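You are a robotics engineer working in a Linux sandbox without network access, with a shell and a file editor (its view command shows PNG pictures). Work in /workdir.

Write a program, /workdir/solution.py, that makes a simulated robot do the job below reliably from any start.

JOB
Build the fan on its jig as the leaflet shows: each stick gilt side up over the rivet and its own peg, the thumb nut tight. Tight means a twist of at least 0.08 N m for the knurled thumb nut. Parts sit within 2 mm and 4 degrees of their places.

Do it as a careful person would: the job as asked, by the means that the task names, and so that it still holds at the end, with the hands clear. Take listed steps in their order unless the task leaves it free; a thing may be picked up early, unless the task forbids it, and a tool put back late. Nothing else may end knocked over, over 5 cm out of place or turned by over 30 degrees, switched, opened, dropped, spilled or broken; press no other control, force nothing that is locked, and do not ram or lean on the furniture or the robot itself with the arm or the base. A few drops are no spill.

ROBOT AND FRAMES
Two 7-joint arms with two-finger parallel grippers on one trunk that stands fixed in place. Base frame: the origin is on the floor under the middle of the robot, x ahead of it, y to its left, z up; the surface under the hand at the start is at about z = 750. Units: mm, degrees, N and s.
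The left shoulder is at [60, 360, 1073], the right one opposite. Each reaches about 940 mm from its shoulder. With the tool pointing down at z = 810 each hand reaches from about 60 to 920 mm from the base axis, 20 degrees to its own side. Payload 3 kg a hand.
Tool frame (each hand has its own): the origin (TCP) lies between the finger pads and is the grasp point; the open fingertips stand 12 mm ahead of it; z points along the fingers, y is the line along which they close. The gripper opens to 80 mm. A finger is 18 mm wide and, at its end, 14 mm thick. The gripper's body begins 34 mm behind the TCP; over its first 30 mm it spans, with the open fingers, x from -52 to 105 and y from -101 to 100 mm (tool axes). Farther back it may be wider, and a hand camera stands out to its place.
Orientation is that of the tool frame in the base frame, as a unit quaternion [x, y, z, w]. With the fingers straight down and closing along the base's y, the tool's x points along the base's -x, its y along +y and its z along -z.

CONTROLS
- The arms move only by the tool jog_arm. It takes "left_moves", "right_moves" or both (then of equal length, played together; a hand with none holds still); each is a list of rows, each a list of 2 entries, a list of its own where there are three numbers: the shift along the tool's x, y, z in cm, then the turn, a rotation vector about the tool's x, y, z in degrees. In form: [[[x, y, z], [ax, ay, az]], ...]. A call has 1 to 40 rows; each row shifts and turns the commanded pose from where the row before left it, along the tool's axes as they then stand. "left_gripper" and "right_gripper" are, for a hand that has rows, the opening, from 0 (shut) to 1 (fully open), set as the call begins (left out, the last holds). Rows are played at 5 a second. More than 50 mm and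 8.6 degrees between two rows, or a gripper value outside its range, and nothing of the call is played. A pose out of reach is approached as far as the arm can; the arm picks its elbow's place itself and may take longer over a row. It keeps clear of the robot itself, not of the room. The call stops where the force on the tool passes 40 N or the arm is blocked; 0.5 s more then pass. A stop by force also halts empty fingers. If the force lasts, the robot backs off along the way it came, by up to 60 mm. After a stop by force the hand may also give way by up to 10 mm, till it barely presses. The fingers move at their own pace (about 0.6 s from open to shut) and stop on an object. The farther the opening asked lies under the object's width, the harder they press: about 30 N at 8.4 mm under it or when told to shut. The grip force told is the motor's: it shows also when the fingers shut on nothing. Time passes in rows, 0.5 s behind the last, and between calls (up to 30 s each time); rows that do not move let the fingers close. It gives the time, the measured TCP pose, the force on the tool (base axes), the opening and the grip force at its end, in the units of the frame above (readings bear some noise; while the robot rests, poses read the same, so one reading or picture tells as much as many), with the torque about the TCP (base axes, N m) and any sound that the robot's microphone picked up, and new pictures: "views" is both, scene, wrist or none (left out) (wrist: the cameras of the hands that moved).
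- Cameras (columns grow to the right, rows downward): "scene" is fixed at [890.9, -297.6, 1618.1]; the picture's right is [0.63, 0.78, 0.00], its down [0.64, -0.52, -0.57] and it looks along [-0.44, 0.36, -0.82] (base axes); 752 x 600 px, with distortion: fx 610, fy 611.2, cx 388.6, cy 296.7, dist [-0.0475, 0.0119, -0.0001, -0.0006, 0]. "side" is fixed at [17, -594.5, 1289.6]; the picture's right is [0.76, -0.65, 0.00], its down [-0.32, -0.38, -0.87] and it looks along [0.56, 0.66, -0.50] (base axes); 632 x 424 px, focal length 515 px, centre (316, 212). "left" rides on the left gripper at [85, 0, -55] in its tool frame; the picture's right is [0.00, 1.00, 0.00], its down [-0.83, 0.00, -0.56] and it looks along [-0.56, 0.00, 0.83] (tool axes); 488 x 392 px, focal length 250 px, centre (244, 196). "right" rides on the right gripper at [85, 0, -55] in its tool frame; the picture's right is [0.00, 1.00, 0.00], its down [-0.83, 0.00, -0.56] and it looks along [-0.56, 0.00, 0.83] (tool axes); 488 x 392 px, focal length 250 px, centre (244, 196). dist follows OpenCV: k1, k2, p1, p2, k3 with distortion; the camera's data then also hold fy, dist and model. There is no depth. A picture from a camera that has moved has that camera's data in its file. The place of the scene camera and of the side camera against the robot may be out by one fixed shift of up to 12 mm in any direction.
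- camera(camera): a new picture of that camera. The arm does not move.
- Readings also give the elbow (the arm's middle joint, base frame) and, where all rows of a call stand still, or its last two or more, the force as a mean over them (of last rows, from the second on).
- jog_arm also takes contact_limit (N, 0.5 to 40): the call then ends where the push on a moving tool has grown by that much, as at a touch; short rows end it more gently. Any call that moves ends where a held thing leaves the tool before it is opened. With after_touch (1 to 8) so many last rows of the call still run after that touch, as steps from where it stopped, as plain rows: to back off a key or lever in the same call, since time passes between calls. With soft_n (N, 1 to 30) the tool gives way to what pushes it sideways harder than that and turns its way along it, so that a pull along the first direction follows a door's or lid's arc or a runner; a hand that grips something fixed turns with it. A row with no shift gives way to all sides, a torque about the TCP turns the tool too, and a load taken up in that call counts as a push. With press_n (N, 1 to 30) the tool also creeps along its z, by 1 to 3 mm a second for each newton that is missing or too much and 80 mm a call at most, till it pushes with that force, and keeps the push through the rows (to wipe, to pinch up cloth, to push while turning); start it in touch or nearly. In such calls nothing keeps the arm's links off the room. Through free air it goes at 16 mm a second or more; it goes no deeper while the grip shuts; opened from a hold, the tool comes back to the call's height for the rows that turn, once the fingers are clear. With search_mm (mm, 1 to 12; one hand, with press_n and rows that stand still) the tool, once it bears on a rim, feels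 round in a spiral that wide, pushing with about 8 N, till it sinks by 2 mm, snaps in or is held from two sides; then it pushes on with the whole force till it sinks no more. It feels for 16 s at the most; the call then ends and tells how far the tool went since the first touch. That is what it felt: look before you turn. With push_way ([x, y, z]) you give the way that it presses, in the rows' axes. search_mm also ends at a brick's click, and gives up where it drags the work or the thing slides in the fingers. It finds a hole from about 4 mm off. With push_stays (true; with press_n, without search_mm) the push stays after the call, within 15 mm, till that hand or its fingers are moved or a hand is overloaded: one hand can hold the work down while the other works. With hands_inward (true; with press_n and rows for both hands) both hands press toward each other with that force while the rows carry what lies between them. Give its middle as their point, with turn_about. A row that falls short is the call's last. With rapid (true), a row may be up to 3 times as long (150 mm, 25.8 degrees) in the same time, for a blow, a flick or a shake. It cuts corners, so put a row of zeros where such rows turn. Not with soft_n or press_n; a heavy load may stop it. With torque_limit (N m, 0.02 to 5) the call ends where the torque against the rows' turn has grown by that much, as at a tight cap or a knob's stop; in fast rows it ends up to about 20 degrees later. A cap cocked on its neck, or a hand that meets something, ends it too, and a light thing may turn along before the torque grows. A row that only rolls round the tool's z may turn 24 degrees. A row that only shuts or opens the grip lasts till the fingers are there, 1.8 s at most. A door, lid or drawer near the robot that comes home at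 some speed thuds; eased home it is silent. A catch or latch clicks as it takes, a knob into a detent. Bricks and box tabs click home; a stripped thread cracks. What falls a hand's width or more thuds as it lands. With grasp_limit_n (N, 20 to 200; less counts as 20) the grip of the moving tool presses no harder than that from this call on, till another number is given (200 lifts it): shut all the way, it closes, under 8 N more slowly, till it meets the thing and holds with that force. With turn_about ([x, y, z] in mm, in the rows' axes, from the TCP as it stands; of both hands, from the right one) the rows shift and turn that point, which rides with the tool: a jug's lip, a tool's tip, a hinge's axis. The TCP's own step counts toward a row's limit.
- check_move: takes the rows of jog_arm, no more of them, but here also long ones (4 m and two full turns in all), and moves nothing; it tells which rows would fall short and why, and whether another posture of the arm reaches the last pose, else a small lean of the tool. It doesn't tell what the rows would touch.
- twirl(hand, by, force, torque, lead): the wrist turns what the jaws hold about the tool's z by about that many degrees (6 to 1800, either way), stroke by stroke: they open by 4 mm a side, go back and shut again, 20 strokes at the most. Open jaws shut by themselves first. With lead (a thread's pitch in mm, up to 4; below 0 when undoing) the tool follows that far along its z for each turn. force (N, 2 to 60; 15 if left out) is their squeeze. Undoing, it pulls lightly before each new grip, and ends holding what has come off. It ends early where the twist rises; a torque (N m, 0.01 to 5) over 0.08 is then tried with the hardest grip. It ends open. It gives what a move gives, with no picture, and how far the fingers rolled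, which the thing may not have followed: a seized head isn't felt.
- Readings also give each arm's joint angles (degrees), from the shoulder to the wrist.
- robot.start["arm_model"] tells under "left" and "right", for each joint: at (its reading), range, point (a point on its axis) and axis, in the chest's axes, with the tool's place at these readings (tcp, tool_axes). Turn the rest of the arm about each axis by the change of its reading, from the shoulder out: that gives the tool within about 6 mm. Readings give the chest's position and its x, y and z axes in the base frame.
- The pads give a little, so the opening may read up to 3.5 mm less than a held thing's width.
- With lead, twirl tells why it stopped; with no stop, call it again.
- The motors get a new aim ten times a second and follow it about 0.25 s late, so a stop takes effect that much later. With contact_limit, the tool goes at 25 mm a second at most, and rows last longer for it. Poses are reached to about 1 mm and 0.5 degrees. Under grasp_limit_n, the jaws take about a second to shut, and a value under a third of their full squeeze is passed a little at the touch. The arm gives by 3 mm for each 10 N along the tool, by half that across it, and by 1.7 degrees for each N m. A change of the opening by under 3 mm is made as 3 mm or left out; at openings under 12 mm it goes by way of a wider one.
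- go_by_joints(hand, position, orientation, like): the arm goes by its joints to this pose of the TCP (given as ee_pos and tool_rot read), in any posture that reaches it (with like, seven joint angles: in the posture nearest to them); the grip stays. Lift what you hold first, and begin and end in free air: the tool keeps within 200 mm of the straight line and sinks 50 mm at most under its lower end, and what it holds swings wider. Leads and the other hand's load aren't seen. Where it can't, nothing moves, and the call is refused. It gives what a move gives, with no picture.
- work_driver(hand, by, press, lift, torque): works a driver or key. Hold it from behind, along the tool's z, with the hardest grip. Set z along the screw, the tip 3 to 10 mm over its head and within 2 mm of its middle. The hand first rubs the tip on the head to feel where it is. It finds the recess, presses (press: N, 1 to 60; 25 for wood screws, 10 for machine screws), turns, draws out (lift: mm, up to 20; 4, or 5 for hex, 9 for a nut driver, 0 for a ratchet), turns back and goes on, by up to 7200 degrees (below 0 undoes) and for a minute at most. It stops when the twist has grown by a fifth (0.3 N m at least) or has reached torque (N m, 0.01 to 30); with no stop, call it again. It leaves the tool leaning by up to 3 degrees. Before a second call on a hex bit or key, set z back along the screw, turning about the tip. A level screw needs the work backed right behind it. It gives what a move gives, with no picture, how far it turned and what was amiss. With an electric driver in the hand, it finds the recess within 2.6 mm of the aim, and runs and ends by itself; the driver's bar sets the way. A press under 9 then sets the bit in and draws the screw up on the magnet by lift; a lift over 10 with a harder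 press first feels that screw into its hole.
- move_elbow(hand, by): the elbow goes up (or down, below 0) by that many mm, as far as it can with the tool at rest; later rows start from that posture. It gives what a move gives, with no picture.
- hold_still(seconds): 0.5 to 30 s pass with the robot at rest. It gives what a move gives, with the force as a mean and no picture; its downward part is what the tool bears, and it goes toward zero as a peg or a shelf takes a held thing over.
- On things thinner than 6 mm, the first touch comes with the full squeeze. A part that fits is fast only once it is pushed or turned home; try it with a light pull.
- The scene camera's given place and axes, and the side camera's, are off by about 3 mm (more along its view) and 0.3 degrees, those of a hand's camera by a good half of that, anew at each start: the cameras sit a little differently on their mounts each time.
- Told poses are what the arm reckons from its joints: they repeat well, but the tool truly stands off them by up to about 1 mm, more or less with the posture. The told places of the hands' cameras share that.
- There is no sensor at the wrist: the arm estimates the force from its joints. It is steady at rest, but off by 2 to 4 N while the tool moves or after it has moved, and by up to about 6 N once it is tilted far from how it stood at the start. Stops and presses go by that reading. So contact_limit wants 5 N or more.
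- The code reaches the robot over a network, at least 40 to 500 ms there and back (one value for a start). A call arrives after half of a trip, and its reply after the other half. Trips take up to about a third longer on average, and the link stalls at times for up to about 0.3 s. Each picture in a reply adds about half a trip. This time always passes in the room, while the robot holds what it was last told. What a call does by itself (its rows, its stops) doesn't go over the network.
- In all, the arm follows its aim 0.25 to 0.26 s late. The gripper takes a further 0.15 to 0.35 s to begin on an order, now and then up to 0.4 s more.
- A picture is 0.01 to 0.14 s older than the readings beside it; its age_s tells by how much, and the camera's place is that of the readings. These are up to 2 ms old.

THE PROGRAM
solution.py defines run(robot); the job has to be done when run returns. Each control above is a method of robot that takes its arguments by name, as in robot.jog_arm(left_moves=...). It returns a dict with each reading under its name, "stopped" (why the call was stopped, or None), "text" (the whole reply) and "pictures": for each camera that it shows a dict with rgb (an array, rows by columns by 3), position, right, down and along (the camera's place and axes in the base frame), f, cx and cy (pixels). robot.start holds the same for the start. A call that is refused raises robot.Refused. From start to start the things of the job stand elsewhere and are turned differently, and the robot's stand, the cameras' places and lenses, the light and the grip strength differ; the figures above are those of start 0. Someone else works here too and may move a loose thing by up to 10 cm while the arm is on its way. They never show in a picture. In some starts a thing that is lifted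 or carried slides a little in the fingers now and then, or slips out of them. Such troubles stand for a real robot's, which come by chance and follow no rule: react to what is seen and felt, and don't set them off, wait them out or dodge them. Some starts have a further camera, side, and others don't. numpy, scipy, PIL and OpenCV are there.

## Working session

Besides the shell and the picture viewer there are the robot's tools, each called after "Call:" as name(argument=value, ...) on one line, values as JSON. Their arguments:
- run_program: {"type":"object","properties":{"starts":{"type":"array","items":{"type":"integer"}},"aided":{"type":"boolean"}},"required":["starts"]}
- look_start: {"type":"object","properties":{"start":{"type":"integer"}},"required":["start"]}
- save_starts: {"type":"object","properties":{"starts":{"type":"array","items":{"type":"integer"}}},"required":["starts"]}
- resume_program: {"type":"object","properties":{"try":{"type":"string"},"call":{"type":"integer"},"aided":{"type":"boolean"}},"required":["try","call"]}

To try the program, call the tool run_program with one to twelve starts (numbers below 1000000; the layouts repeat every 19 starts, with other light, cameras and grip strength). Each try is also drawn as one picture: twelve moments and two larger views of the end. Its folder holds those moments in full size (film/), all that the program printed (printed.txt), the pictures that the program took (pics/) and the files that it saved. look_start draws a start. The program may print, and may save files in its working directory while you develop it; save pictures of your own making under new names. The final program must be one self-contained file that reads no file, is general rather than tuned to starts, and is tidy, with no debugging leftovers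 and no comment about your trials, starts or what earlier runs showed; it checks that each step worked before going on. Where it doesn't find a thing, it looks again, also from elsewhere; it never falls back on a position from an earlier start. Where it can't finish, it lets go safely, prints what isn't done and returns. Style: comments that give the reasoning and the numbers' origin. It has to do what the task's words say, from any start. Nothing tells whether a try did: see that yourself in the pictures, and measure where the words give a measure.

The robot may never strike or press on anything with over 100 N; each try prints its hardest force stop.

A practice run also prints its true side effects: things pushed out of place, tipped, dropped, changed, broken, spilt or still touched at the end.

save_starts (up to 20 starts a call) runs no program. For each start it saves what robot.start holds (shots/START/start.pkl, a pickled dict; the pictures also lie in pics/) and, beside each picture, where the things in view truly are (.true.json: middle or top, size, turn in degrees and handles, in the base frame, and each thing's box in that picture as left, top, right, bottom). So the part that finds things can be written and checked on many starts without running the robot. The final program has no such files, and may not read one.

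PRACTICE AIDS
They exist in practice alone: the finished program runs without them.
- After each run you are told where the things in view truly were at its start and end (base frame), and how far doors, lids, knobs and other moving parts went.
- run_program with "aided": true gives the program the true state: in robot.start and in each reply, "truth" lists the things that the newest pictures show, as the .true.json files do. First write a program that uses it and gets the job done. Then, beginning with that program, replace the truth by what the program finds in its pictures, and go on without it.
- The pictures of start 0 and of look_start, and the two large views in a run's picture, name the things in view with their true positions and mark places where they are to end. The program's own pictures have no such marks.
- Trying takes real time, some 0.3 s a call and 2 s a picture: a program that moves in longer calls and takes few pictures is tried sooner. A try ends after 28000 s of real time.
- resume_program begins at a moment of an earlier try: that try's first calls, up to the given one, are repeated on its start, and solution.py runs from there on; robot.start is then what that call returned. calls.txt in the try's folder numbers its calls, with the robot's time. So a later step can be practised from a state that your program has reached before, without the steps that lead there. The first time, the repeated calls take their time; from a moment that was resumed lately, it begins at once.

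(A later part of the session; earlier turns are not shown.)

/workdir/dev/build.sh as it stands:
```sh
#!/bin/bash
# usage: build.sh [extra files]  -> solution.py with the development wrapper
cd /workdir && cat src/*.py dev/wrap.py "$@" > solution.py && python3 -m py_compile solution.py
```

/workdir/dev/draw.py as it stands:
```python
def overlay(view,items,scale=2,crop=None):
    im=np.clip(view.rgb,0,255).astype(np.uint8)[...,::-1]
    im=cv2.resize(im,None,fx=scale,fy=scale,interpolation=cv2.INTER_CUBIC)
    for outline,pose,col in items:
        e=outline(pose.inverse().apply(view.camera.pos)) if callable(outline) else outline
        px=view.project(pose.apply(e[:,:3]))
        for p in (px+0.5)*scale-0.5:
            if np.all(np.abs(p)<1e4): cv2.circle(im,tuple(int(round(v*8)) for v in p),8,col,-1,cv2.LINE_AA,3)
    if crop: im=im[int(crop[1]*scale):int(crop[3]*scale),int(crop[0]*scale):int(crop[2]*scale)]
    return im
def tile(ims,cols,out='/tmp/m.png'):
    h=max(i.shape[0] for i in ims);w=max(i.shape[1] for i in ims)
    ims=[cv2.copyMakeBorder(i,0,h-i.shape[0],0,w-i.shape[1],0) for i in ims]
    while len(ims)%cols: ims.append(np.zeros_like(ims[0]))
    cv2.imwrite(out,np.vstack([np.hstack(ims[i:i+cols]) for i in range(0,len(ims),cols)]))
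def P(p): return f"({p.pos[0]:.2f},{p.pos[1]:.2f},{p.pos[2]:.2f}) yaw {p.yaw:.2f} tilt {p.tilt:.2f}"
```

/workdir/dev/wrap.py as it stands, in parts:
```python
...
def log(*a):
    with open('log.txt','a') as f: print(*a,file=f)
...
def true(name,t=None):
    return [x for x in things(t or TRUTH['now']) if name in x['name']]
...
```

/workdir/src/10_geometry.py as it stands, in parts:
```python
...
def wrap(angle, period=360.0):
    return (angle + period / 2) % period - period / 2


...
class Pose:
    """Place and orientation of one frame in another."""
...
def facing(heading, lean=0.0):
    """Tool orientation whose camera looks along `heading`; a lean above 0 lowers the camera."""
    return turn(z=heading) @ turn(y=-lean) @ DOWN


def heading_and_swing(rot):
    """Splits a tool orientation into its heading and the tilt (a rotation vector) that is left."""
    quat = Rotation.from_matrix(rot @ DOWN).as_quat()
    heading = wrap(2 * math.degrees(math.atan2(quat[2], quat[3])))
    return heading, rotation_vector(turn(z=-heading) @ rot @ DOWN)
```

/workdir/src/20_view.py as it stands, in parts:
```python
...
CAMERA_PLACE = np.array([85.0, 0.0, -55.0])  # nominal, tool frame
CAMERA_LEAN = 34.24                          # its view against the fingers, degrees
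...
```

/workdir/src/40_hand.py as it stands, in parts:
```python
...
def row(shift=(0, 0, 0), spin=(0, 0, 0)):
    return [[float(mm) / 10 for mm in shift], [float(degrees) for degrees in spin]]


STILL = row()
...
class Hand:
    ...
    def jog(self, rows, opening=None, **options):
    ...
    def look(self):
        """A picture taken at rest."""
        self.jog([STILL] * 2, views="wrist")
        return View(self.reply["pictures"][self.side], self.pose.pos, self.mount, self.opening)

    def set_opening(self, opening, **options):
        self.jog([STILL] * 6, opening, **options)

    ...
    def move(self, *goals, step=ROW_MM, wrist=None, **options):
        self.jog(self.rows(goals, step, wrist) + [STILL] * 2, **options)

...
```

```bash
cd /workdir; cat src/30_parts.py src/40_hand.py
```

```text
# ----------------------------------------------------------------------------------------------
# The kit. Sizes are in mm and were measured in close views of the hand cameras.
# ----------------------------------------------------------------------------------------------

# The leaflet's order, from the lowest peg to the highest.
ORDER = ("guard", "red", "orange", "yellow", "green", "teal", "blue", "purple", "guard")

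# Stick: origin in the pivot hole on the upper face, x towards the blade.
STICK_THICKNESS = 2.0
HOLE_RADIUS, NECK = 2.95, 55.0  # the blade begins at the neck
STICK_SIDE = np.array([(-12.0, 0.0), (-10.93, 4.02), (-8.0, 6.97), (-4.0, 8.05), (NECK, 7.07)]
                      + [(152 + 23 * math.sin(a), 23 * math.cos(a)) for a in np.radians(range(0, 91, 15))])
SLOT = np.array([(131.2, -2.45), (131.2, 2.45), (138.5, 2.45), (138.5, -2.45)])
DIAMONDS = ((70.45, 3.4, 2.75), (81.7, 4.65, 3.95), (95.0, 6.35, 5.35), (111.2, 8.25, 6.85))  # x, half sizes

# Jig: origin on the felt under the middle of the seat, x along the middle stick.
PLATE = np.array([(-25, -35), (75, -165), (140, -150), (185, -70),
                  (185, 70), (140, 150), (75, 165), (-25, 35)], float)
PLATE_TOP, SEAT_TOP = 12.0, 17.0
SEAT_INNER, SEAT_OUTER = 7.5, 11.5  # half sides
PEG_CIRCLE, PEG_RADIUS, PIN_HEIGHT = 135.0, 6.0, 7.0

# Rivet: origin under its head, z along the shank. Nut: origin under its collar, z towards the dome.
HEAD_HALF, HEAD_HEIGHT, SHANK_RADIUS, RIVET_LENGTH = 7.0, 4.0, 2.45, 32.0
NUT_RADIUS, NUT_HEIGHT = 10.5, 14.0


def stick_place(index):
    """Where a stick belongs on the jig: the pegs are 14 degrees apart and rise by 2.1 mm each."""
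    return level((0, 0, 18.0 + 2.1 * index + STICK_THICKNESS), (4 - index) * 14.0)


def peg_shoulder(index):
    return stick_place(index).apply((PEG_CIRCLE, 0, -STICK_THICKNESS))


def within_stick(points, margin=0.0):
    """Which points, given in a stick's frame, lie over or under it."""
    x = points[..., 0]
    return ((np.abs(points[..., 1]) < np.interp(x, *STICK_SIDE.T) + margin)
            & (x > STICK_SIDE[0, 0] - margin) & (x < STICK_SIDE[-1, 0] + margin))


def uncovered(edges, eye, sticks, margin=1.0):
    """The edge points that none of these sticks hides from the eye."""
    for stick in sticks:
        points, origin = stick.inverse().apply(edges[:, :3]), stick.inverse().apply(eye)
        cut = points + (origin - points) * (points[:, 2:] / (points[:, 2:] - origin[2]))
        edges = edges[(points[:, 2] > -0.5) | ~within_stick(cut, margin)]
    return edges


STICK_CORNERS = np.vstack([STICK_SIDE * [1, -1], STICK_SIDE[-2:0:-1]])
STICK_RIMS = np.vstack([polygon_edge(STICK_CORNERS, 0, 2.5, trim=0.0), polygon_edge(SLOT, 0, 2.0),
                        arc_edge((0, 0, 0), -HOLE_RADIUS, 16)])
STICK_GILT = np.vstack([polygon_edge([(x - a, 0), (x, -b), (x + a, 0), (x, b)], 0, 1.5)
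                        for x, a, b in DIAMONDS])


def stick_outline(eye):
    return np.vstack([slab_silhouette(STICK_RIMS, eye, STICK_THICKNESS), STICK_GILT])


def jig_outline(eye, sticks=()):
    """Seat, peg shoulders and plate, as far as the sticks (poses in the jig's frame) leave them open."""
    seat = [polygon_edge(square(SEAT_OUTER), SEAT_TOP, 1.5, -1),
            polygon_edge(square(SEAT_INNER)[::-1], SEAT_TOP, 1.5, -1)]
    pegs = [arc_edge(peg_shoulder(index), PEG_RADIUS, 14, -1) for index in range(len(ORDER))]
    plate = slab_silhouette(polygon_edge(PLATE, PLATE_TOP, 6, 1, 3), eye, PLATE_TOP)
    return uncovered(np.vstack(seat + pegs + [plate]), eye, sticks)


RIVET_BODIES = (np.array([(x, y, z) for x, y in square(HEAD_HALF) for z in (0.0, HEAD_HEIGHT)]),
                lathe(((SHANK_RADIUS, HEAD_HEIGHT), (SHANK_RADIUS, 30.0), (1.6, RIVET_LENGTH))))
NUT_BODIES = (lathe(((7.0, 3.3), (10.7, 4.3), (10.7, 11.8), (9.6, 12.9), (5.0, NUT_HEIGHT))),
              lathe(((7.0, 0.0), (7.0, 3.3))))


def rivet_outline(eye):
    top = polygon_edge(square(HEAD_HALF - 0.1), HEAD_HEIGHT, 1.0)
    return silhouette(RIVET_BODIES, eye, creases=[top[faces_eye(top, eye) & (eye[2] > HEAD_HEIGHT)]])


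def nut_outline(eye):
    edges = silhouette(NUT_BODIES, eye)
    if eye[2] > -0.3 * np.linalg.norm(eye):
        return edges
    return np.vstack([edges, arc_edge((0, 0, 0), -2.5, 12), arc_edge((0, 0, 0), 7.0, 24)])


def shank_outline(eye, foot):
    """The part of the rivet's shank that stands above the height `foot`."""
    body = lathe(((SHANK_RADIUS, foot), (SHANK_RADIUS, 30.0), (1.5, RIVET_LENGTH)))
    edges = silhouette([body], eye, 0.5)
    return edges[edges[:, 2] > foot + 0.5]


# ----------------------------------------------------------------------------------------------
# Moving a hand
# ----------------------------------------------------------------------------------------------

FULL_OPENING = 80.0
FINGERTIP = 12.0           # ahead of the TCP
ROW_MM, ROW_DEGREES = 45.0, 8.0  # just inside what a row may take


def row(shift=(0, 0, 0), spin=(0, 0, 0)):
    return [[float(mm) / 10 for mm in shift], [float(degrees) for degrees in spin]]


STILL = row()


class Trouble(Exception):
    """A step went wrong in a way that a fresh look and another go may mend."""


class Hand:
    def __init__(self, robot, side):
        self.robot, self.side = robot, side
        self.sign = 1 if side == "left" else -1
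        self.shoulder = np.array([60.0, 360.0 * self.sign, 1073.0])
        self.mount = CAMERA_PLACE
        self.note(robot.start)

    def note(self, reply):
        self.reply = reply
        self.pose = Pose(reply[f"{self.side}_ee_pos"],
                         Rotation.from_quat(reply[f"{self.side}_tool_rot"]).as_matrix())
        self.opening = reply[f"{self.side}_width"]
        self.force = np.array(reply[f"{self.side}_force"])
        self.joints = reply[f"{self.side}_joint angles"]
        self.stopped = reply.get("stopped")

    def jog(self, rows, opening=None, **options):
        if opening is not None:
            options[f"{self.side}_gripper"] = float(np.clip(opening / FULL_OPENING, 0, 1))
        for first in range(0, len(rows), 40):
            self.note(self.robot.jog_arm(**{f"{self.side}_moves": rows[first:first + 40],
                                            "views": "none", **options}))
            if self.stopped:
                break

    def look(self):
        """A picture taken at rest."""
        self.jog([STILL] * 2, views="wrist")
        return View(self.reply["pictures"][self.side], self.pose.pos, self.mount, self.opening)

    def set_opening(self, opening, **options):
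        self.jog([STILL] * 6, opening, **options)

    def wound(self, pose, wrist=-45.0):
        """The pose's heading, with whole turns added so that the last joint comes nearest `wrist`.

        That joint goes from -209 to 119 degrees and reads the heading against the arm's own bearing.
        """
        middle = bearing(pose.pos - self.shoulder) + self.sign * wrist
        return middle + wrap(heading_and_swing(pose.rot)[0] - middle)

    def rows(self, goals, step=ROW_MM, wrist=None):
        """Rows along straight legs through the goals.

        The hand turns the shorter way, or, given `wrist`, the way that its last joint has room for.
        """
        rows, here = [], self.pose
        heading = self.wound(here, self.joints[6])
        for goal in goals:
            start, swing = here, heading_and_swing(here.rot)[1]
            to_heading, to_swing = heading_and_swing(goal.rot)
            to_heading = heading + wrap(to_heading - heading) if wrist is None else self.wound(goal, wrist)
            angle = abs(to_heading - heading) + np.linalg.norm(to_swing - swing)
            count = max(1, math.ceil(max(start.gap(goal)[0] / step, angle / ROW_DEGREES)))
            for share in np.arange(1, count + 1) / count:
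                there = Pose(start.pos + share * (goal.pos - start.pos),
                             turn(z=heading + share * (to_heading - heading))
                             @ turn(*(swing + share * (to_swing - swing))) @ DOWN)
                change, here = here.inverse() @ there, there
                rows.append(row(change.pos, rotation_vector(change.rot)))
            heading = to_heading
        return rows

    def move(self, *goals, step=ROW_MM, wrist=None, **options):
        self.jog(self.rows(goals, step, wrist) + [STILL] * 2, **options)

    def nudge(self, shift, spin=(0, 0, 0)):
        """A small move in the tool's axes, true to a tenth of a millimetre across the fingers.

        The arm's aim moves in steps of 1 mm and 0.5 degrees and saves up any remainder, so only whole
        steps are asked for. Steps out and back, with the hand rolled in between, make the fractions.
        """
        whole, roll, none = np.round(shift), 8.0, np.zeros(3)
        out = np.round(np.cross(shift - whole, UP) / math.sin(math.radians(roll)))
        rows = [row(none, spin), row(whole - out)]
        if out.any():
            rows += [row(none, roll * UP), row(out), row(none, -roll * UP)]
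        self.jog(rows + [STILL] * 2)

    def settle(self, goal, point=(0, 0, 0), rounds=2):
        """Takes out what is left to a goal near by, for a point that is given in the tool frame.

        Each landing scatters by 0.2 mm about the aim, so the n-th reading counts for one n-th.
        """
        for count in range(1, rounds + 1):
            change = self.pose.inverse() @ goal
            spin = np.round(2 * rotation_vector(change.rot) / count) / 2
            shift = (change.apply(point) - point) / count + point - turn(*spin) @ point
            if np.any(np.abs(shift) > (0.1, 0.1, 0.5)) or spin.any():
                self.nudge(shift, spin)

    def advance(self, depth, limit=7.0, **options):
        """Goes along the fingers, slowly, and stops at a touch. Tells whether there was one."""
        depth = round(depth)
        self.jog([row((0, 0, 2))] * (depth // 2) + [row((0, 0, depth % 2)), STILL], contact_limit=limit,
                 **options)
        return self.stopped is not None

    def lower(self, depth, limit=7.0, step=2.0, **options):
        """Goes straight down, slowly, and stops at a touch. Tells whether there was one."""
        self.jog(self.rows([self.pose.raised(-depth)], step) + [STILL], contact_limit=limit, **options)
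        return self.stopped is not None
```

```bash
cd /workdir; cat dev/wrap.py dev/util.py dev/xc.py dev/mont.py; cat dev/x7.py
```

```text
# ---- development wrapper ----
import pickle as _pickle
np.set_printoptions(suppress=True,linewidth=200,precision=2)
def log(*a):
    with open('log.txt','a') as f: print(*a,file=f)
def P(p): return "None" if p is None else f"({p.pos[0]:.2f},{p.pos[1]:.2f},{p.pos[2]:.2f}) yaw {p.yaw:.2f} tilt {p.tilt:.2f}"
_n=[0]; TRUTH={}
_note=Hand.note
def _note2(self,reply):
    _note(self,reply)
    h,s=heading_and_swing(self.pose.rot)
    log(f"    {self.side[0]} t={reply.get('time_s')} {self.pose.pos} h {h:.1f} sw {s[:2]} w {self.opening} gf {reply.get(self.side+'_gripper_force')} f {self.force} q7 {self.joints[6]}", self.stopped or '', *[l for l in reply.get('text','').split('\n') if 'sound' in l.lower() or 'heard' in l.lower()])
    if reply.get('truth'): TRUTH['now']=reply['truth']
Hand.note=_note2
_look=Hand.look
def _look2(self,*a,**k):
    v=_look(self,*a,**k); _n[0]+=1; v.n=_n[0]
    pic=dict(self.reply['pictures'][self.side]); rgb=pic.pop('rgb')
    cv2.imwrite(f'v{_n[0]:03d}.png',np.asarray(rgb)[...,::-1])
    _pickle.dump(dict(pic=pic,p=self.pose.pos,m=self.mount,w=self.opening,side=self.side,truth=self.reply.get('truth')),open(f'v{_n[0]:03d}.pkl','wb'))
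    log(f'  look v{_n[0]:03d}')
    return v
Hand.look=_look2
def things(t):
    if isinstance(t,dict):
        if 'things' in t: return t['things']
        return [x for v in t.values() for x in things(v)]
    return t
def true(name,t=None):
    return [x for x in things(t or TRUTH['now']) if name in x['name']]
def tlog(*names):
    for n in names:
        for x in true(n): log('  TRUE',x['name'],x['centre'],x['yaw'],x['tilt'],x['foot_top_z'])
import pickle,glob,sys,os
import numpy as np
np.set_printoptions(suppress=True,linewidth=170,precision=2)
src=''.join(open(f).read() for f in sorted(glob.glob('/workdir/src/*.py')))
exec(compile(src,'src','exec'),globals())
def old(f,mount=CAMERA_PLACE):
    d=pickle.load(open(f,'rb'));return View(d['pic'],d['p'],mount,d['w'])
exec(open('/workdir/dev/draw.py').read(),globals())
def V(d,n,mount=None):
    f=f'{d}/v{n:03d}'; x=pickle.load(open(f+'.pkl','rb')); pic=dict(x['pic']); pic['rgb']=cv2.imread(f+'.png')[...,::-1]
    v=View(pic,x['p'],x['m'] if mount is None else mount,x['w']); v.truth=x['truth']; v.side=x['side']; v.n=n; return v
def R(n): return sorted(glob.glob(f'/workdir/runs/{n:03d}_*'))
GR=Pose((44,0,FINGERTIP-2-3),DOWN)
def seat_rivet(H,jig,T0):
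    r=true('rivet',T0)[0]; riv=level((*r['centre'][:2],r['foot_top_z'][0]+1),r['yaw'])
    hd=-30*H.sign
    H.move(Pose(riv.pos+(0,0,150),facing(hd)),Pose(riv.pos+(0,0,60),facing(hd)),wrist=-45,opening=40)
    v=H.look(); H.mount=camera_mount([v]); log('mount',H.mount); v=H.look()
    riv,s=fit_outline(rivet_outline,riv,[v],(3,3,.3,.1,.1,4)); log('rivet',P(riv),s); tlog('rivet')
    g=Pose(riv.apply((0,0,28)),facing(hd))
    H.move(g.raised(20)); H.settle(g.raised(20)); H.lower(20)
    H.set_opening(0)
    held=H.pose.inverse()@riv
    seat=jig@Pose((0,0,14)); k=round(wrap(riv.yaw-seat.yaw,360)/90); seat=seat@level((0,0,0),90*k)
    goal=seat@held.inverse(); goal=Pose(goal.pos,facing(heading_and_swing(goal.rot)[0]))
    H.move(g.raised(50),goal.raised(35)); v=H.look()
    jig,s=fit_outline(jig_outline,jig,[v],(3,3,1.5,.2,.2,2)); log('jig',P(jig),s)
    p,s=fit_outline(rivet_outline,v.tool@held,[v],(1,1,.3,.3,.3,4),(4,2,1.5)); log('held',P(v.tool.inverse()@p),s); held=v.tool.inverse()@p
    seat=jig@level((0,0,14),90*k)
    goal=seat@held.inverse(); rot=facing(heading_and_swing(goal.rot)[0]); goal=Pose(seat.pos-rot@held.pos,rot)
    H.move(goal.raised(6)); H.settle(goal.raised(6)); log('err',P(seat.inverse()@H.pose@held))
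    t=H.lower(8); log('RIVET touch',t,'err',P(seat.inverse()@H.pose@held))
    H.set_opening(30); H.move(H.pose.raised(40)); H.look(); tlog('rivet','jig')
    return jig
def pick(H,st,far=True):
    g=st@GR
    if far:
        H.move(H.pose.raised(max(0,860-H.pose.pos[2])),g.raised(80),g.raised(48),wrist=-45,opening=34)
        v=H.look()
        if H.mount is CAMERA_PLACE: H.mount=camera_mount([v]); log('mount',H.mount); v=H.look()
        st,s=fit_outline(stick_outline,st,[v],(4,4,1.5,.5,.5,2)); log('stick',P(st),s)
        st=level(st.apply((44,0,0)),st.yaw)@Pose((-44,0,0))
        g=st@GR
    H.move(g.raised(12)); H.lower(H.pose.pos[2]-g.pos[2])
    H.set_opening(0)
    held=H.pose.inverse()@st
    H.move(g.raised(10),step=5);H.move(g.raised(60))
    return st,held
def refit(H,v,held,sp=(2,2,2,2,2,2)):
    best=None
    for pitch in (0,4,8):
        st=v.tool@held@Pose((44,0,0),turn(y=pitch))@Pose((-44,0,0))
        p,s=fit_outline(stick_outline,st,[v],sp)
        if best is None or s>best[1]: best=p,s
        if s>.9: break
    return v.tool.inverse()@best[0],best[1]
def pitch(held): return rotation_vector(DOWN@held.rot)[1]
def start(robot):
    L,Rr=Hand(robot,'left'),Hand(robot,'right')
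    T0=robot.start['truth']
    j=true('jig',T0)[0]; jig=level((j['centre'][0],j['centre'][1],760),j['yaw']+90)@Pose((-80,0,0))
    return L,Rr,T0,jig
def lay(H,jig,i,held):
    place=jig@stick_place(i)
    hov=Pose((*place.apply((0,-25,0))[:2],jig.pos[2]+53),place.rot)
    H.move((hov@held.inverse()).raised(15),hov@held.inverse(),wrist=-45)
    v=H.look(); held,s=refit(H,v,held); log('held',P(held),pitch(held),s)
    cov=[stick_place(k) for k in range(i)]+[jig.inverse()@v.tool@held]
    jig,s=fit_outline(lambda e:jig_outline(e,cov),jig,[v],(3,3,1.5,.1,.1,1)); log('jig',P(jig),s)
    riv,s=fit_outline(lambda e:shank_outline(e,max(18,6+2.1*i)),jig@Pose((0,0,14)),[v],(.7,.7,.05,.05,.05,.05),(3,2,1.5)); log('rivet',P(jig.inverse()@riv),s)
    place=jig@stick_place(i)
    tip=level(riv.apply((0,0,32)),bearing(jig.apply(peg_shoulder(i))-riv.pos))
    above=tip@Pose((-.2,0,4.5))
    H.move(above@held.inverse()); t0=H.reply['time_s']; H.settle(above@held.inverse(),held.pos); e0=tip.inverse()@H.pose@held; t0=H.reply['time_s']-t0
    t=H.lower((H.pose@held).pos[2]-place.pos[2]-3.3,limit=6); e1=tip.inverse()@H.pose@held
    v=H.look(); h2,s=refit(H,v,held)
    log('TRIAL',i,v.n,'settle',round(t0,1),P(e0),e1.pos,'touch',t,'pivot',round(pitch(h2)-pitch(held),1),'now',(place.inverse()@v.tool@h2).pos,round(s,2))
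    H.set_opening(26); H.move(H.pose.raised(40),step=15)
    v=H.look(); p,s=fit_outline(stick_outline,place,[v],(2,2,2,2,2,2)); log('placed',P(place.inverse()@p),s); tlog('rivet',ORDER[i])
    return jig
def build(robot):
    L,Rr,T0,jig=start(robot)
    Rr.move(Pose((450,-300,1000),facing(0)))
    H=L
    jig=seat_rivet(H,jig,T0)
    cy=true('board',T0)[0]['centre'][1]
    for i,name in enumerate(ORDER):
        t=[x for x in true(name,T0) if name!='guard' or (x['centre'][1]>cy)==(i==0)][0]
        st=level((*t['centre'][:2],772),t['yaw'])@Pose((-81.5,0,0))
        other=H; H=L if t['centre'][1]>cy else Rr
        if H is not other: other.move(other.pose.raised(100),Pose((450,other.sign*350,1000),facing(0)),wrist=-45)
        st,held=pick(H,st)
        jig=lay(H,jig,i,held)
    H.move(H.pose.raised(100),Pose((450,H.sign*350,1000),facing(0)),wrist=-45)
    log('BUILT',P(jig))
    return L,Rr,T0,jig
import cv2,numpy as np,sys
def mont(files,cols,scale=1,out='/tmp/m.png',flip=False,crop=None):
    ims=[]
    for f in files:
        im=cv2.imread(f)
        if im is None: print('missing',f); continue
        if crop: im=im[crop[1]:crop[3],crop[0]:crop[2]]
        if flip: im=im[::-1,::-1]
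        im=cv2.resize(im,None,fx=scale,fy=scale,interpolation=cv2.INTER_CUBIC)
        cv2.putText(im,f.split('/')[-1][:-4],(4,16),0,0.55,(0,255,255),1); ims.append(im)
    h=max(i.shape[0] for i in ims);w=max(i.shape[1] for i in ims)
    ims=[cv2.copyMakeBorder(i,0,h-i.shape[0],0,w-i.shape[1],0) for i in ims]
    while len(ims)%cols: ims.append(np.zeros_like(ims[0]))
    cv2.imwrite(out,np.vstack([np.hstack(ims[i:i+cols]) for i in range(0,len(ims),cols)]))
if __name__=='__main__':
    d=sys.argv[1];cols=int(sys.argv[2]);sc=float(sys.argv[3])
    mont([f'{d}/{n}.png' for n in sys.argv[4:]],cols,sc)
def run(robot):
    H=Hand(robot,'left'); Hand.note=_note
    H.jog([row((0,0,2))]*2+[row(spin=(0,0,-20))]*4+[STILL]*2)
    H.set_opening(0)
    h0=heading_and_swing(H.pose.rot)[0]; tot=0
    def rep(tag):
        r=H.reply
        n=true('nut')[0]; 
        log(tag,tot,round(wrap(h0-heading_and_swing(H.pose.rot)[0]-tot)+tot,1),r['left_wrist_torque'],H.force,H.opening,'nut',n['yaw'],n['foot_top_z'],[ (x['yaw']) for x in true('rivet')+true('jig')],H.stopped or '',[l for l in r['text'].split('\n') if not l.startswith(('left','right','chest','time','pic'))][:3])
    H.look(); rep('start')
    for step in [20]*9+[10]*6+[5]*14:
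        tot+=step; H.jog([row(spin=(0,0,step))]+[STILL]*2,views='wrist'); 
        if H.reply.get('truth'): TRUTH['now']=H.reply['truth']
        rep('turn')
```

```bash
cd /workdir; cat dev/x6.py; cat dev/draw.py; cat runs/014_start3/log.txt | tail -40 | cut -c1-260; cat runs/014_start3/calls.txt | tail -20 | cut -c1-200
```

```text
def short(H):
    return [l for l in H.reply['text'].split('\n') if not any(l.startswith(k) for k in ('right_','chest','left_elbow','left_joint','left_tool','left_ee','left_width'))]
def run(robot):
    L,Rr=Hand(robot,'left'),Hand(robot,'right')
    jig=level((413,50.4,760))
    H=L
    nut=level((321,207,760))
    hd=-30
    H.move(Pose(nut.pos+(0,0,150),facing(hd)),Pose(nut.pos+(0,0,55),facing(hd)),wrist=-45,opening=45)
    v=H.look(); H.mount=camera_mount([v]); log('mount',H.mount); v=H.look()
    nut,s=fit_outline(nut_outline,nut,[v],(3,3,.3,.1,.1,.1)); log('nut',P(nut),s)
    g=Pose(nut.apply((0,0,14.5)),facing(hd))
    H.move(g.raised(16)); H.settle(g.raised(16)); H.advance(16); H.look()
    H.set_opening(0,grasp_limit_n=60); log(short(H))
    held=H.pose.inverse()@nut
    goal=Pose(jig.apply((0,0,46+14.5)),facing(hd))
    H.move(g.raised(60),(goal@Pose((-30,0,0))).raised(8)); v=H.look()
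    p,s=fit_outline(nut_outline,v.tool@held,[v],(1,1,.3,.3,.3,.1),(4,2,1.5)); log('held',P(held),P(v.tool.inverse()@p),s)
    cov=[stick_place(k) for k in range(9)]
    jig,s=fit_outline(lambda e:jig_outline(e,cov),jig,[v],(3,3,1.5,.1,.1,1)); log('jig',P(jig),s)
    riv,s=fit_outline(lambda e:shank_outline(e,23),jig@Pose((0,0,14)),[v],(.7,.7,.05,.05,.05,.05),(3,2,1.5)); log('rivet',P(jig.inverse()@riv),s)
    tip=riv@Pose((0,0,32))
    goal=Pose(tip.pos-facing(hd)@held.pos,facing(hd))
    H.move(goal.raised(3)); H.settle(goal.raised(3),held.pos); log('err',P(tip.inverse()@H.pose@held)); H.look()
    t=H.advance(10,limit=5); log('touch',t,P(tip.inverse()@H.pose@held),short(H)); H.look(); tlog('nut','rivet')
    for k in range(4):
        H.note(robot.twirl(hand='left',by=720,lead=0.8,torque=0.12)); log(short(H)); H.look(); tlog('nut','rivet','jig')
    H.move(H.pose.raised(40)); H.look()
def overlay(view,items,scale=2,crop=None):
    im=np.clip(view.rgb,0,255).astype(np.uint8)[...,::-1]
    im=cv2.resize(im,None,fx=scale,fy=scale,interpolation=cv2.INTER_CUBIC)
    for outline,pose,col in items:
        e=outline(pose.inverse().apply(view.camera.pos)) if callable(outline) else outline
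        px=view.project(pose.apply(e[:,:3]))
        for p in (px+0.5)*scale-0.5:
            if np.all(np.abs(p)<1e4): cv2.circle(im,tuple(int(round(v*8)) for v in p),8,col,-1,cv2.LINE_AA,3)
    if crop: im=im[int(crop[1]*scale):int(crop[3]*scale),int(crop[0]*scale):int(crop[2]*scale)]
    return im
def tile(ims,cols,out='/tmp/m.png'):
    h=max(i.shape[0] for i in ims);w=max(i.shape[1] for i in ims)
    ims=[cv2.copyMakeBorder(i,0,h-i.shape[0],0,w-i.shape[1],0) for i in ims]
    while len(ims)%cols: ims.append(np.zeros_like(ims[0]))
    cv2.imwrite(out,np.vstack([np.hstack(ims[i:i+cols]) for i in range(0,len(ims),cols)]))
def P(p): return f"({p.pos[0]:.2f},{p.pos[1]:.2f},{p.pos[2]:.2f}) yaw {p.yaw:.2f} tilt {p.tilt:.2f}"
err (-0.03,-0.26,2.24) yaw -0.33 tilt 0.53
    l t=407.6 [414.8  49.8 819.2] h -30.1 sw [ 0.14 -0.08] w 20.1 gf 33.3 f [ 0.  -0.4 -1.1] q7 35.8 
  look v005
    l t=408.8 [415.   49.6 819.2] h -30.0 sw [ 0.14 -0.08] w 20.1 gf 33.2 f [-0.3 -0.1  0. ] q7 35.8 stopped in row 3 (left hand): the force on the tool changed by as much as was asked; the commanded pose now lies on the row's line, as far along as the tool go
touch True (0.17,-0.46,2.24) yaw -0.33 tilt 0.53 ['time_s: 408.8', 'left_force: [-0.3, -0.1, 0.0]', 'left_wrist_torque: [0.08, -0.05, -0.03]', 'left_gripper_force: 33.2', "left joints allow a turn about the tool's z of: [270.0, -150.0]", "stopped in row 3 (lef
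    l t=409.8 [415.   49.6 819.2] h -30.0 sw [ 0.14 -0.08] w 20.1 gf 32.9 f [-0.2 -0.1 -0.5] q7 35.8 
  look v006
  TRUE knurled thumb nut [415.0, 50.0, 812.0] 154.0 0 [805.0, 820.0]
  TRUE fan rivet [413.0, 51.0, 789.0] 0.0 0 [773.0, 805.0]
    l t=451.0 [413.4  50.5 817.8] h 149.4 sw [-0.03  0.11] w 32.7 gf 0.1 f [ 1.7  0.  -1.3] q7 -133.8 
['time_s: 451.0', 'left_force: [1.7, 0.0, -1.3]', 'left_mean force: [1.42, -0.28, -1.19]', 'left_wrist_torque: [0.1, 0.05, 0.07]', 'left_gripper_force: 0.1', 'fingers rolled: 720.0', 'strokes: 5']
    l t=452.0 [413.3  50.5 817.8] h 149.4 sw [-0.03  0.11] w 32.7 gf 0.1 f [ 1.7 -0.1 -1.3] q7 -133.8 
  look v007
  TRUE knurled thumb nut [413.0, 50.0, 808.0] 163.0 0 [801.0, 816.0]
  TRUE fan rivet [413.0, 50.0, 789.0] -3.0 0 [773.0, 805.0]
  TRUE fan jig [493.0, 50.0, 780.0] -90.0 0 [759.0, 801.0]
    l t=501.4 [412.6  50.8 817.7] h 149.3 sw [-0.56  0.32] w 31.7 gf 0.0 f [ 1.5  0.  -0.8] q7 -136.1 
['time_s: 501.4', 'left_force: [1.5, 0.0, -0.8]', 'left_mean force: [1.64, -0.02, -0.74]', 'left_wrist_torque: [0.01, 0.07, -0.05]', 'left_gripper_force: 0.0', 'fingers rolled: 720.0', 'strokes: 5']
    l t=502.4 [412.6  50.8 817.6] h 149.3 sw [-0.56  0.32] w 31.7 gf 0.1 f [ 1.5  0.  -0.8] q7 -136.1 
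  look v008
  TRUE knurled thumb nut [413.0, 50.0, 807.0] 167.0 0 [799.0, 814.0]
  TRUE fan rivet [413.0, 50.0, 789.0] -4.0 0 [773.0, 805.0]
  TRUE fan jig [493.0, 50.0, 780.0] -90.0 0 [759.0, 801.0]
    l t=551.5 [412.1  50.7 817.4] h 149.3 sw [-0.78  0.26] w 31.4 gf 0.1 f [1.1 0.1 0. ] q7 -137.2 
['time_s: 551.5', 'left_force: [1.1, 0.1, 0.0]', 'left_mean force: [1.16, 0.15, -0.04]', 'left_wrist_torque: [-0.05, 0.07, -0.02]', 'left_gripper_force: 0.1', 'fingers rolled: 720.0', 'strokes: 5']
    l t=552.5 [412.1  50.7 817.4] h 149.3 sw [-0.78  0.26] w 31.4 gf 0.1 f [1.1 0.2 0. ] q7 -137.2 
  look v009
  TRUE knurled thumb nut [413.0, 50.0, 805.0] 170.0 0 [798.0, 812.0]
  TRUE fan rivet [413.0, 50.0, 789.0] -4.0 0 [773.0, 805.0]
  TRUE fan jig [493.0, 50.0, 780.0] -90.0 0 [759.0, 801.0]
    l t=586.2 [412.1  50.1 818.1] h -129.3 sw [0.33 1.24] w 30.7 gf 0.2 f [ 1.3  0.  -0.3] q7 -65.1 the twist at the wrist rose to the torque asked for
['time_s: 586.2', 'left_force: [1.3, 0.0, -0.3]', 'left_mean force: [1.38, 0.01, -0.25]', 'left_wrist_torque: [0.14, 0.15, 0.05]', 'left_gripper_force: 0.2', 'fingers rolled: 251.0', 'strokes: 4', 'stopped: the twist at the wrist rose to the torque asked for']
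    l t=587.2 [412.1  50.1 818.1] h -129.3 sw [0.33 1.24] w 30.7 gf 0.1 f [ 1.3  0.  -0.3] q7 -65.1 
  look v010
  TRUE knurled thumb nut [413.0, 50.0, 805.0] -100.0 0 [797.0, 812.0]
  TRUE fan rivet [413.0, 50.0, 789.0] -4.0 0 [773.0, 805.0]
  TRUE fan jig [493.0, 50.0, 780.0] -90.0 0 [759.0, 801.0]
    l t=588.4 [411.6  50.4 857.7] h -129.3 sw [0.33 1.24] w 30.7 gf 0.1 f [ 1.4 -0.8  0.3] q7 -72.2 
    l t=589.4 [411.5  50.4 857.6] h -129.3 sw [0.33 1.24] w 30.7 gf 0.0 f [ 1.5 -0.9  0.3] q7 -72.2 
  look v011
205 395.0 s jog_arm
206 397.2 s jog_arm
207 400.4 s jog_arm
208 401.4 s jog_arm
209 402.7 s jog_arm
210 404.6 s jog_arm
211 406.6 s jog_arm
212 407.6 s jog_arm
213 408.8 s jog_arm
214 409.8 s jog_arm
215 451.0 s twirl
216 452.0 s jog_arm
217 501.4 s twirl
218 502.4 s jog_arm
219 551.5 s twirl
220 552.5 s jog_arm
221 586.2 s twirl
222 587.2 s jog_arm
223 588.4 s jog_arm
224 589.4 s jog_arm
```

View /workdir/start0/pics/000_scene.png

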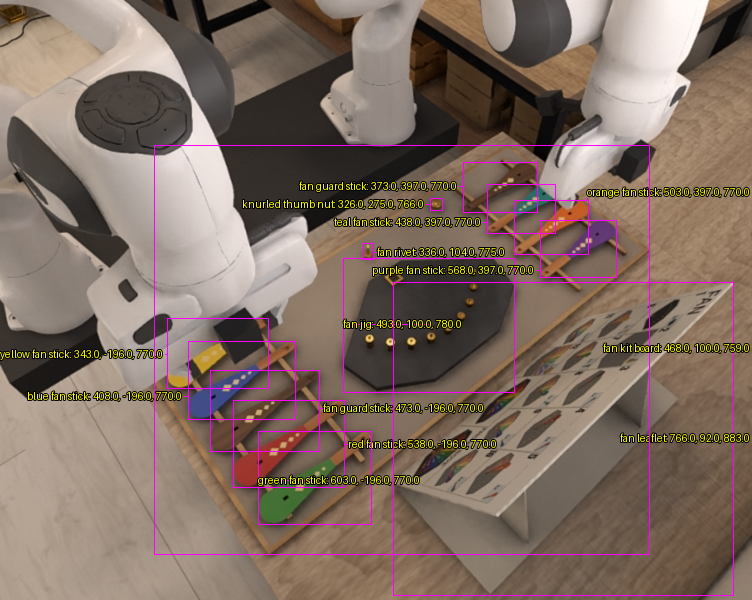

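View /workdir/start0/pics/000_left.png

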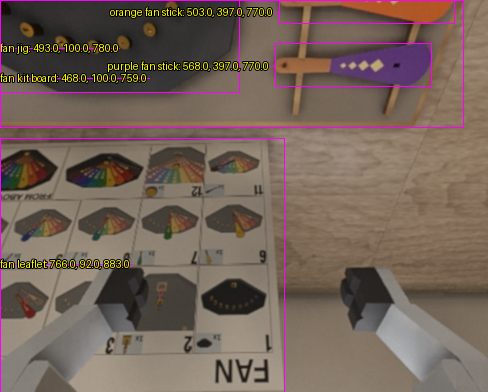

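```bash
cd /workdir; cat > dev/x7.py <<'EOF'
def run(robot):
    H=Hand(robot,'left'); Hand.note=_note
    H.jog([row((0,0,2))]*2+[row(spin=(0,0,-20))]*11+[STILL]*2)
    H.set_opening(0)
    h0=heading_and_swing(H.pose.rot)[0]; tot=0
    def rep(tag):
        r=H.reply
        n=true('nut')[0]; 
        log(tag,tot,round(wrap(h0-heading_and_swing(H.pose.rot)[0]-tot)+tot,1),r['left_wrist_torque'],H.force,H.opening,H.joints[6],'nut',n['yaw'],n['foot_top_z'],[ (x['yaw']) for x in true('rivet')+true('jig')],H.stopped or '',[l for l in r['text'].split('\n') if not l.startswith(('left','right','chest','time','pic'))][:3])
    H.look(); rep('start')
    for step in [20]*9+[10]*6+[5]*14:
        tot+=step; H.jog([row(spin=(0,0,step))]+[STILL]*2,views='wrist'); 
        if H.reply.get('truth'): TRUTH['now']=H.reply['truth']
        rep('turn')
EOF
dev/build.sh dev/xc.py dev/x7.py; cat runs/015_start3/log.txt | cut -c1-250 | head -40
```

```text
    l t=552.5 [412.1  50.6 817.1] h 149.1 sw [-0.78  0.26] w 31.4 gf 0.0 f [1.1 0.2 0. ] q7 -137.2 
  look v001
start 0 0.0 [0.09, 0.11, 0.03] [ 1.7 -0.6 -0.6] 19.8 nut 170.0 [798.0, 812.0] [-4.0, -90.0]  []
turn 20 20.0 [0.08, 0.04, 0.05] [ 2.2  0.4 -0.5] 19.8 nut 150.0 [798.0, 813.0] [-4.0, -90.0]  []
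turn 40 40.0 [-0.02, 0.1, 0.07] [ 1.2  0.7 -0.7] 19.8 nut 130.0 [798.0, 813.0] [-4.0, -90.0]  []
turn 60 60.0 [0.2, -0.05, 0.05] [ 3.2 -0.5 -0.3] 19.8 nut 110.0 [798.0, 813.0] [-4.0, -90.0]  []
turn 80 80.0 [0.17, -0.13, -0.03] [ 1.3 -1.3 -1. ] 19.8 nut 90.0 [798.0, 813.0] [-4.0, -90.0]  []
turn 100 100.0 [-0.08, -0.08, 0.12] [ 3.6  1.9 -0.9] 19.8 nut 70.0 [798.0, 813.0] [-4.0, -90.0]  []
turn 120 120.2 [-0.15, -0.02, 0.07] [ 3.6  0.6 -1.1] 19.8 nut 50.0 [798.0, 812.0] [-2.0, -90.0]  []
turn 140 140.2 [-0.08, -0.03, 0.11] [ 3.6  1.4 -0.3] 19.8 nut 30.0 [798.0, 813.0] [-3.0, -90.0]  []
turn 160 160.1 [0.08, 0.09, 0.03] [ 4.2 -0.7 -1.3] 19.8 nut 10.0 [798.0, 813.0] [0.0, -90.0]  []
turn 180 170.1 [-0.06, 0.14, 0.04] [ 0.6 -0.3  0.3] 19.8 nut -2.0 [797.0, 813.0] [0.0, -90.0]  []
turn 190 170.5 [0.08, -0.02, 0.0] [ 1.2 -0.6 -0.2] 19.8 nut -3.0 [797.0, 813.0] [-1.0, -90.0]  []
turn 200 170.5 [0.19, 0.08, 0.05] [-1.4 -0.7 -0.7] 19.8 nut -3.0 [798.0, 813.0] [0.0, -90.0]  []
turn 210 170.5 [0.19, 0.09, 0.07] [-1.6 -0.5 -0.6] 19.8 nut -3.0 [798.0, 813.0] [0.0, -90.0]  []
turn 220 170.5 [0.2, 0.08, 0.07] [-1.6 -0.5 -0.7] 19.8 nut -3.0 [798.0, 813.0] [0.0, -90.0]  []
turn 230 170.5 [0.18, 0.1, 0.05] [-1.4 -0.5 -0.7] 19.8 nut -3.0 [798.0, 813.0] [0.0, -90.0]  []
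turn 240 170.5 [0.18, 0.09, 0.07] [-1.3 -0.5 -0.7] 19.8 nut -3.0 [798.0, 813.0] [0.0, -90.0]  []
turn 245 170.5 [0.22, 0.07, 0.07] [-1.3 -0.6 -0.7] 19.8 nut -3.0 [798.0, 813.0] [0.0, -90.0]  []
turn 250 170.5 [0.18, 0.08, 0.06] [-1.1 -0.5 -0.7] 19.8 nut -3.0 [798.0, 813.0] [0.0, -90.0]  []
turn 255 170.5 [0.2, 0.07, 0.06] [-1.1 -0.5 -0.6] 19.8 nut -3.0 [798.0, 813.0] [0.0, -90.0]  []
turn 260 170.5 [0.19, 0.06, 0.05] [-1.1 -0.5 -0.7] 19.8 nut -3.0 [798.0, 813.0] [0.0, -90.0]  []
turn 265 170.5 [0.19, 0.09, 0.06] [-1.  -0.5 -0.7] 19.8 nut -3.0 [798.0, 813.0] [0.0, -90.0]  []
turn 270 170.5 [0.19, 0.06, 0.08] [-0.9 -0.4 -0.7] 19.8 nut -3.0 [798.0, 813.0] [0.0, -90.0]  []
turn 275 170.5 [0.19, 0.06, 0.06] [-0.9 -0.4 -0.6] 19.8 nut -3.0 [798.0, 813.0] [0.0, -90.0]  []
turn 280 170.5 [0.18, 0.05, 0.07] [-0.9 -0.4 -0.7] 19.8 nut -3.0 [798.0, 813.0] [0.0, -90.0]  []
turn 285 170.5 [0.21, 0.06, 0.07] [-0.7 -0.5 -0.7] 19.8 nut -3.0 [798.0, 813.0] [0.0, -90.0]  []
turn 290 170.5 [0.21, 0.05, 0.07] [-0.7 -0.5 -0.7] 19.8 nut -3.0 [798.0, 813.0] [0.0, -90.0]  []
turn 295 170.5 [0.19, 0.05, 0.07] [-0.8 -0.5 -0.7] 19.8 nut -3.0 [798.0, 813.0] [0.0, -90.0]  []
turn 300 170.5 [0.19, 0.07, 0.06] [-0.6 -0.5 -0.7] 19.8 nut -3.0 [798.0, 813.0] [0.0, -90.0]  []
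turn 305 170.5 [0.22, 0.05, 0.05] [-0.5 -0.4 -0.7] 19.8 nut -3.0 [798.0, 813.0] [0.0, -90.0]  []
turn 310 170.5 [0.19, 0.06, 0.07] [-0.5 -0.5 -0.7] 19.8 nut -3.0 [798.0, 813.0] [0.0, -90.0]  []
```

Call:
resume_program(try="runs/014_start3", call=220, aided=true)

```text
start 3: the program ran to its end; ended at 595 s after 32 calls; force stops 0; side effects: fan nut is still touched; picture: runs/016_start3/film.png
truly, at the start (base frame, mm): fan jig middle [493.0, 50.0, 780.0], turned -90.0 degrees; fan rivet middle [350.0, 96.0, 775.0], turned -46.0 degrees; fan guard stick middle [373.0, 347.0, 770.0], turned 90.0 degrees; red fan stick middle [538.0, -246.0, 770.0], turned -90.0 degrees; orange fan stick middle [503.0, 347.0, 770.0], turned 90.0 degrees; yellow fan stick middle [343.0, -246.0, 770.0], turned -90.0 degrees; green fan stick middle [603.0, -246.0, 770.0], turned -90.0 degrees; teal fan stick middle [438.0, 347.0, 770.0], turned 90.0 degrees; blue fan stick middle [408.0, -246.0, 770.0], turned -90.0 degrees; purple fan stick middle [568.0, 347.0, 770.0], turned 90.0 degrees; fan guard stick middle [473.0, -246.0, 770.0], turned -90.0 degrees; knurled thumb nut middle [321.0, 207.0, 766.0], turned 154.0 degrees; fan leaflet middle [782.0, 14.0, 883.0], turned -93.0 degrees; fan kit board middle [468.0, 50.0, 759.0], turned -90.0 degrees
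truly, at the end (base frame, mm): fan jig middle [493.0, 51.0, 780.0], turned -90.0 degrees; fan guard stick middle [458.0, 118.0, 779.0], turned 56.0 degrees; red fan stick middle [473.0, 104.0, 781.0], turned 42.0 degrees; orange fan stick middle [484.0, 89.0, 783.0], turned 28.0 degrees; yellow fan stick middle [491.0, 70.0, 785.0], turned 14.0 degrees; green fan stick middle [494.0, 51.0, 787.0], turned 0.0 degrees; teal fan stick middle [491.0, 31.0, 789.0], turned -14.0 degrees; blue fan stick middle [484.0, 12.0, 791.0], turned -28.0 degrees; purple fan stick middle [473.0, -4.0, 794.0], turned -42.0 degrees; fan guard stick middle [457.0, -17.0, 796.0], turned -56.0 degrees; knurled thumb nut middle [411.0, 50.0, 805.0], turned -101.0 degrees; fan kit board middle [468.0, 50.0, 759.0], turned -90.0 degrees; fan leaflet middle [782.0, 14.0, 883.0], turned -93.0 degrees; petal sieve middle [441.0, 189.0, 436.0], turned -90.0 degrees; alembic kit board middle [553.0, 84.0, 433.0], turned -90.0 degrees
```

```bash
cd /workdir; cat runs/016_start3/log.txt | cut -c1-250 | head -40
```

```text
    l t=552.5 [412.1  50.6 817.1] h 149.1 sw [-0.78  0.26] w 31.4 gf 0.0 f [1.1 0.2 0. ] q7 -137.2 
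  look v001
start 0 0.0 [0.05, -0.06, 0.0] [0.5 0.7 1. ] 19.5 58.3 nut 170.0 [798.0, 812.0] [-90.0]  []
turn 20 19.8 [-0.11, 0.25, 0.09] [1.5 1.3 0.5] 19.5 40.7 nut 150.0 [798.0, 813.0] [-90.0]  []
turn 40 40.1 [0.15, -0.09, 0.05] [ 2.8  0.9 -0.6] 19.5 22.5 nut 130.0 [798.0, 813.0] [-3.0, -90.0]  []
turn 60 60.1 [0.08, -0.11, 0.07] [ 3.   0.3 -0.4] 19.5 5.0 nut 110.0 [798.0, 813.0] [-3.0, -90.0]  []
turn 80 80.2 [-0.06, 0.12, 0.12] [2.5 0.7 0.3] 19.5 -13.3 nut 90.0 [798.0, 813.0] [-90.0]  []
turn 100 99.9 [-0.06, 0.0, 0.1] [ 4.2  0.7 -1. ] 19.5 -30.8 nut 70.0 [797.0, 813.0] [-90.0]  []
turn 120 119.9 [-0.12, 0.0, 0.06] [2.7 0.  0.3] 19.5 -48.4 nut 50.0 [797.0, 813.0] [-90.0]  []
turn 140 140.0 [0.14, 0.16, 0.03] [ 3.2 -2.4 -0.8] 19.5 -66.4 nut 30.0 [797.0, 813.0] [-90.0]  []
turn 160 160.1 [-0.13, 0.06, 0.03] [ 2.8 -2.1 -0.4] 19.5 -84.6 nut 10.0 [798.0, 813.0] [-90.0]  []
turn 180 179.9 [-0.04, 0.05, -0.04] [ 1.9 -2.1  2. ] 19.5 -101.7 nut -10.0 [797.0, 813.0] [-90.0]  []
turn 190 190.0 [0.02, -0.04, 0.12] [ 1.7 -4.3 -0.7] 19.5 -110.5 nut -20.0 [797.0, 813.0] [-90.0]  []
turn 200 200.1 [0.09, 0.17, 0.03] [ 1.7 -3.7 -1.8] 19.5 -119.3 nut -30.0 [797.0, 813.0] [-90.0]  []
turn 210 209.9 [0.1, -0.07, -0.02] [ 0.5 -2.  -0.5] 19.5 -127.8 nut -40.0 [797.0, 813.0] [-90.0]  []
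turn 220 219.8 [0.0, -0.05, 0.16] [ 0.8 -0.6 -0.2] 19.5 -137.1 nut -50.0 [797.0, 813.0] [-90.0]  []
turn 230 229.8 [0.03, 0.01, 0.02] [ 1.1 -1.6  0.4] 19.5 -145.8 nut -60.0 [797.0, 813.0] [-90.0]  []
turn 240 240.1 [0.02, 0.01, 0.1] [ 1.1 -1.3  0. ] 19.5 -154.8 nut -70.0 [797.0, 813.0] [-90.0]  []
turn 245 244.8 [0.15, 0.04, 0.07] [ 0.  -0.9 -0.2] 19.5 -159.0 nut -75.0 [797.0, 813.0] [-90.0]  []
turn 250 249.7 [0.2, 0.0, 0.11] [ 0.  -1.6 -0.4] 19.5 -163.3 nut -80.0 [797.0, 813.0] [-90.0]  []
turn 255 254.5 [0.1, 0.07, 0.15] [-0.9 -1.1  0.1] 19.5 -167.6 nut -85.0 [797.0, 813.0] [-90.0]  []
turn 260 259.7 [0.14, 0.18, 0.17] [ 0.8 -0.7  0.5] 19.5 -172.1 nut -90.0 [797.0, 813.0] [-90.0]  []
turn 265 264.7 [0.08, 0.06, 0.09] [ 0.5 -1.1  0.1] 19.5 -176.6 nut -95.0 [797.0, 813.0] [-90.0]  []
turn 270 269.6 [0.18, -0.1, 0.23] [ 0.5 -1.   0.7] 19.5 -181.6 nut -100.0 [797.0, 813.0] [-90.0]  []
turn 275 274.7 [0.1, -0.06, 0.47] [ 0.2 -0.4 -0.3] 19.5 -186.1 nut -104.0 [797.0, 813.0] [-90.0]  []
turn 280 279.4 [0.05, -0.07, 0.51] [ 0.9 -0.1 -0.7] 19.5 -190.3 nut -105.0 [797.0, 813.0] [-90.0]  []
turn 285 284.2 [0.05, 0.04, 0.38] [ 1.3  0.3 -0.5] 20.1 -194.7 nut -105.0 [798.0, 812.0] [-90.0]  []
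turn 290 289.3 [-0.08, 0.18, 0.3] [ 2.1  0.7 -0.3] 20.1 -199.2 nut -104.0 [798.0, 812.0] [-90.0]  []
turn 295 294.7 [-0.01, 0.16, 0.21] [ 2.  -0.5  0.2] 20.5 -204.2 nut -103.0 [798.0, 812.0] [-90.0]  []
turn 300 299.7 [-0.03, 0.03, 0.12] [0.9 1.4 0.6] 20.1 -208.7 nut -102.0 [798.0, 812.0] [-90.0]  []
turn 305 304.9 [0.07, -0.05, -0.01] [ 1.4 -0.3  0.4] 19.8 -208.8 nut -101.0 [797.0, 812.0] [-90.0]  []
turn 310 310.0 [0.05, 0.16, 0.19] [-0.2 -0.3  0.4] 19.5 -208.7 nut -101.0 [797.0, 813.0] [-90.0]  []
```

```bash
cd /workdir; cat > dev/s1.py <<'EOF'
def overhead(x,y,z=1090,heading=0):
    rot=facing(heading,-CAMERA_LEAN)
    return Pose(np.array([x,y,z])-rot@CAMERA_PLACE,rot)
def run(robot):
    L,Rr=Hand(robot,'left'),Hand(robot,'right')
    Rr.move(overhead(620,-220)); Rr.look()
    Rr.move(overhead(420,-220)); Rr.look()
    L.move(overhead(620,420)); L.look()
    L.move(overhead(420,420)); L.look()
    L.move(overhead(420,100)); L.look()
    L.move(overhead(620,100)); L.look()
    L.move(Pose((620,100,1000),facing(0,20))); L.look()
EOF
dev/build.sh dev/s1.py
```

```text
(no output)
```

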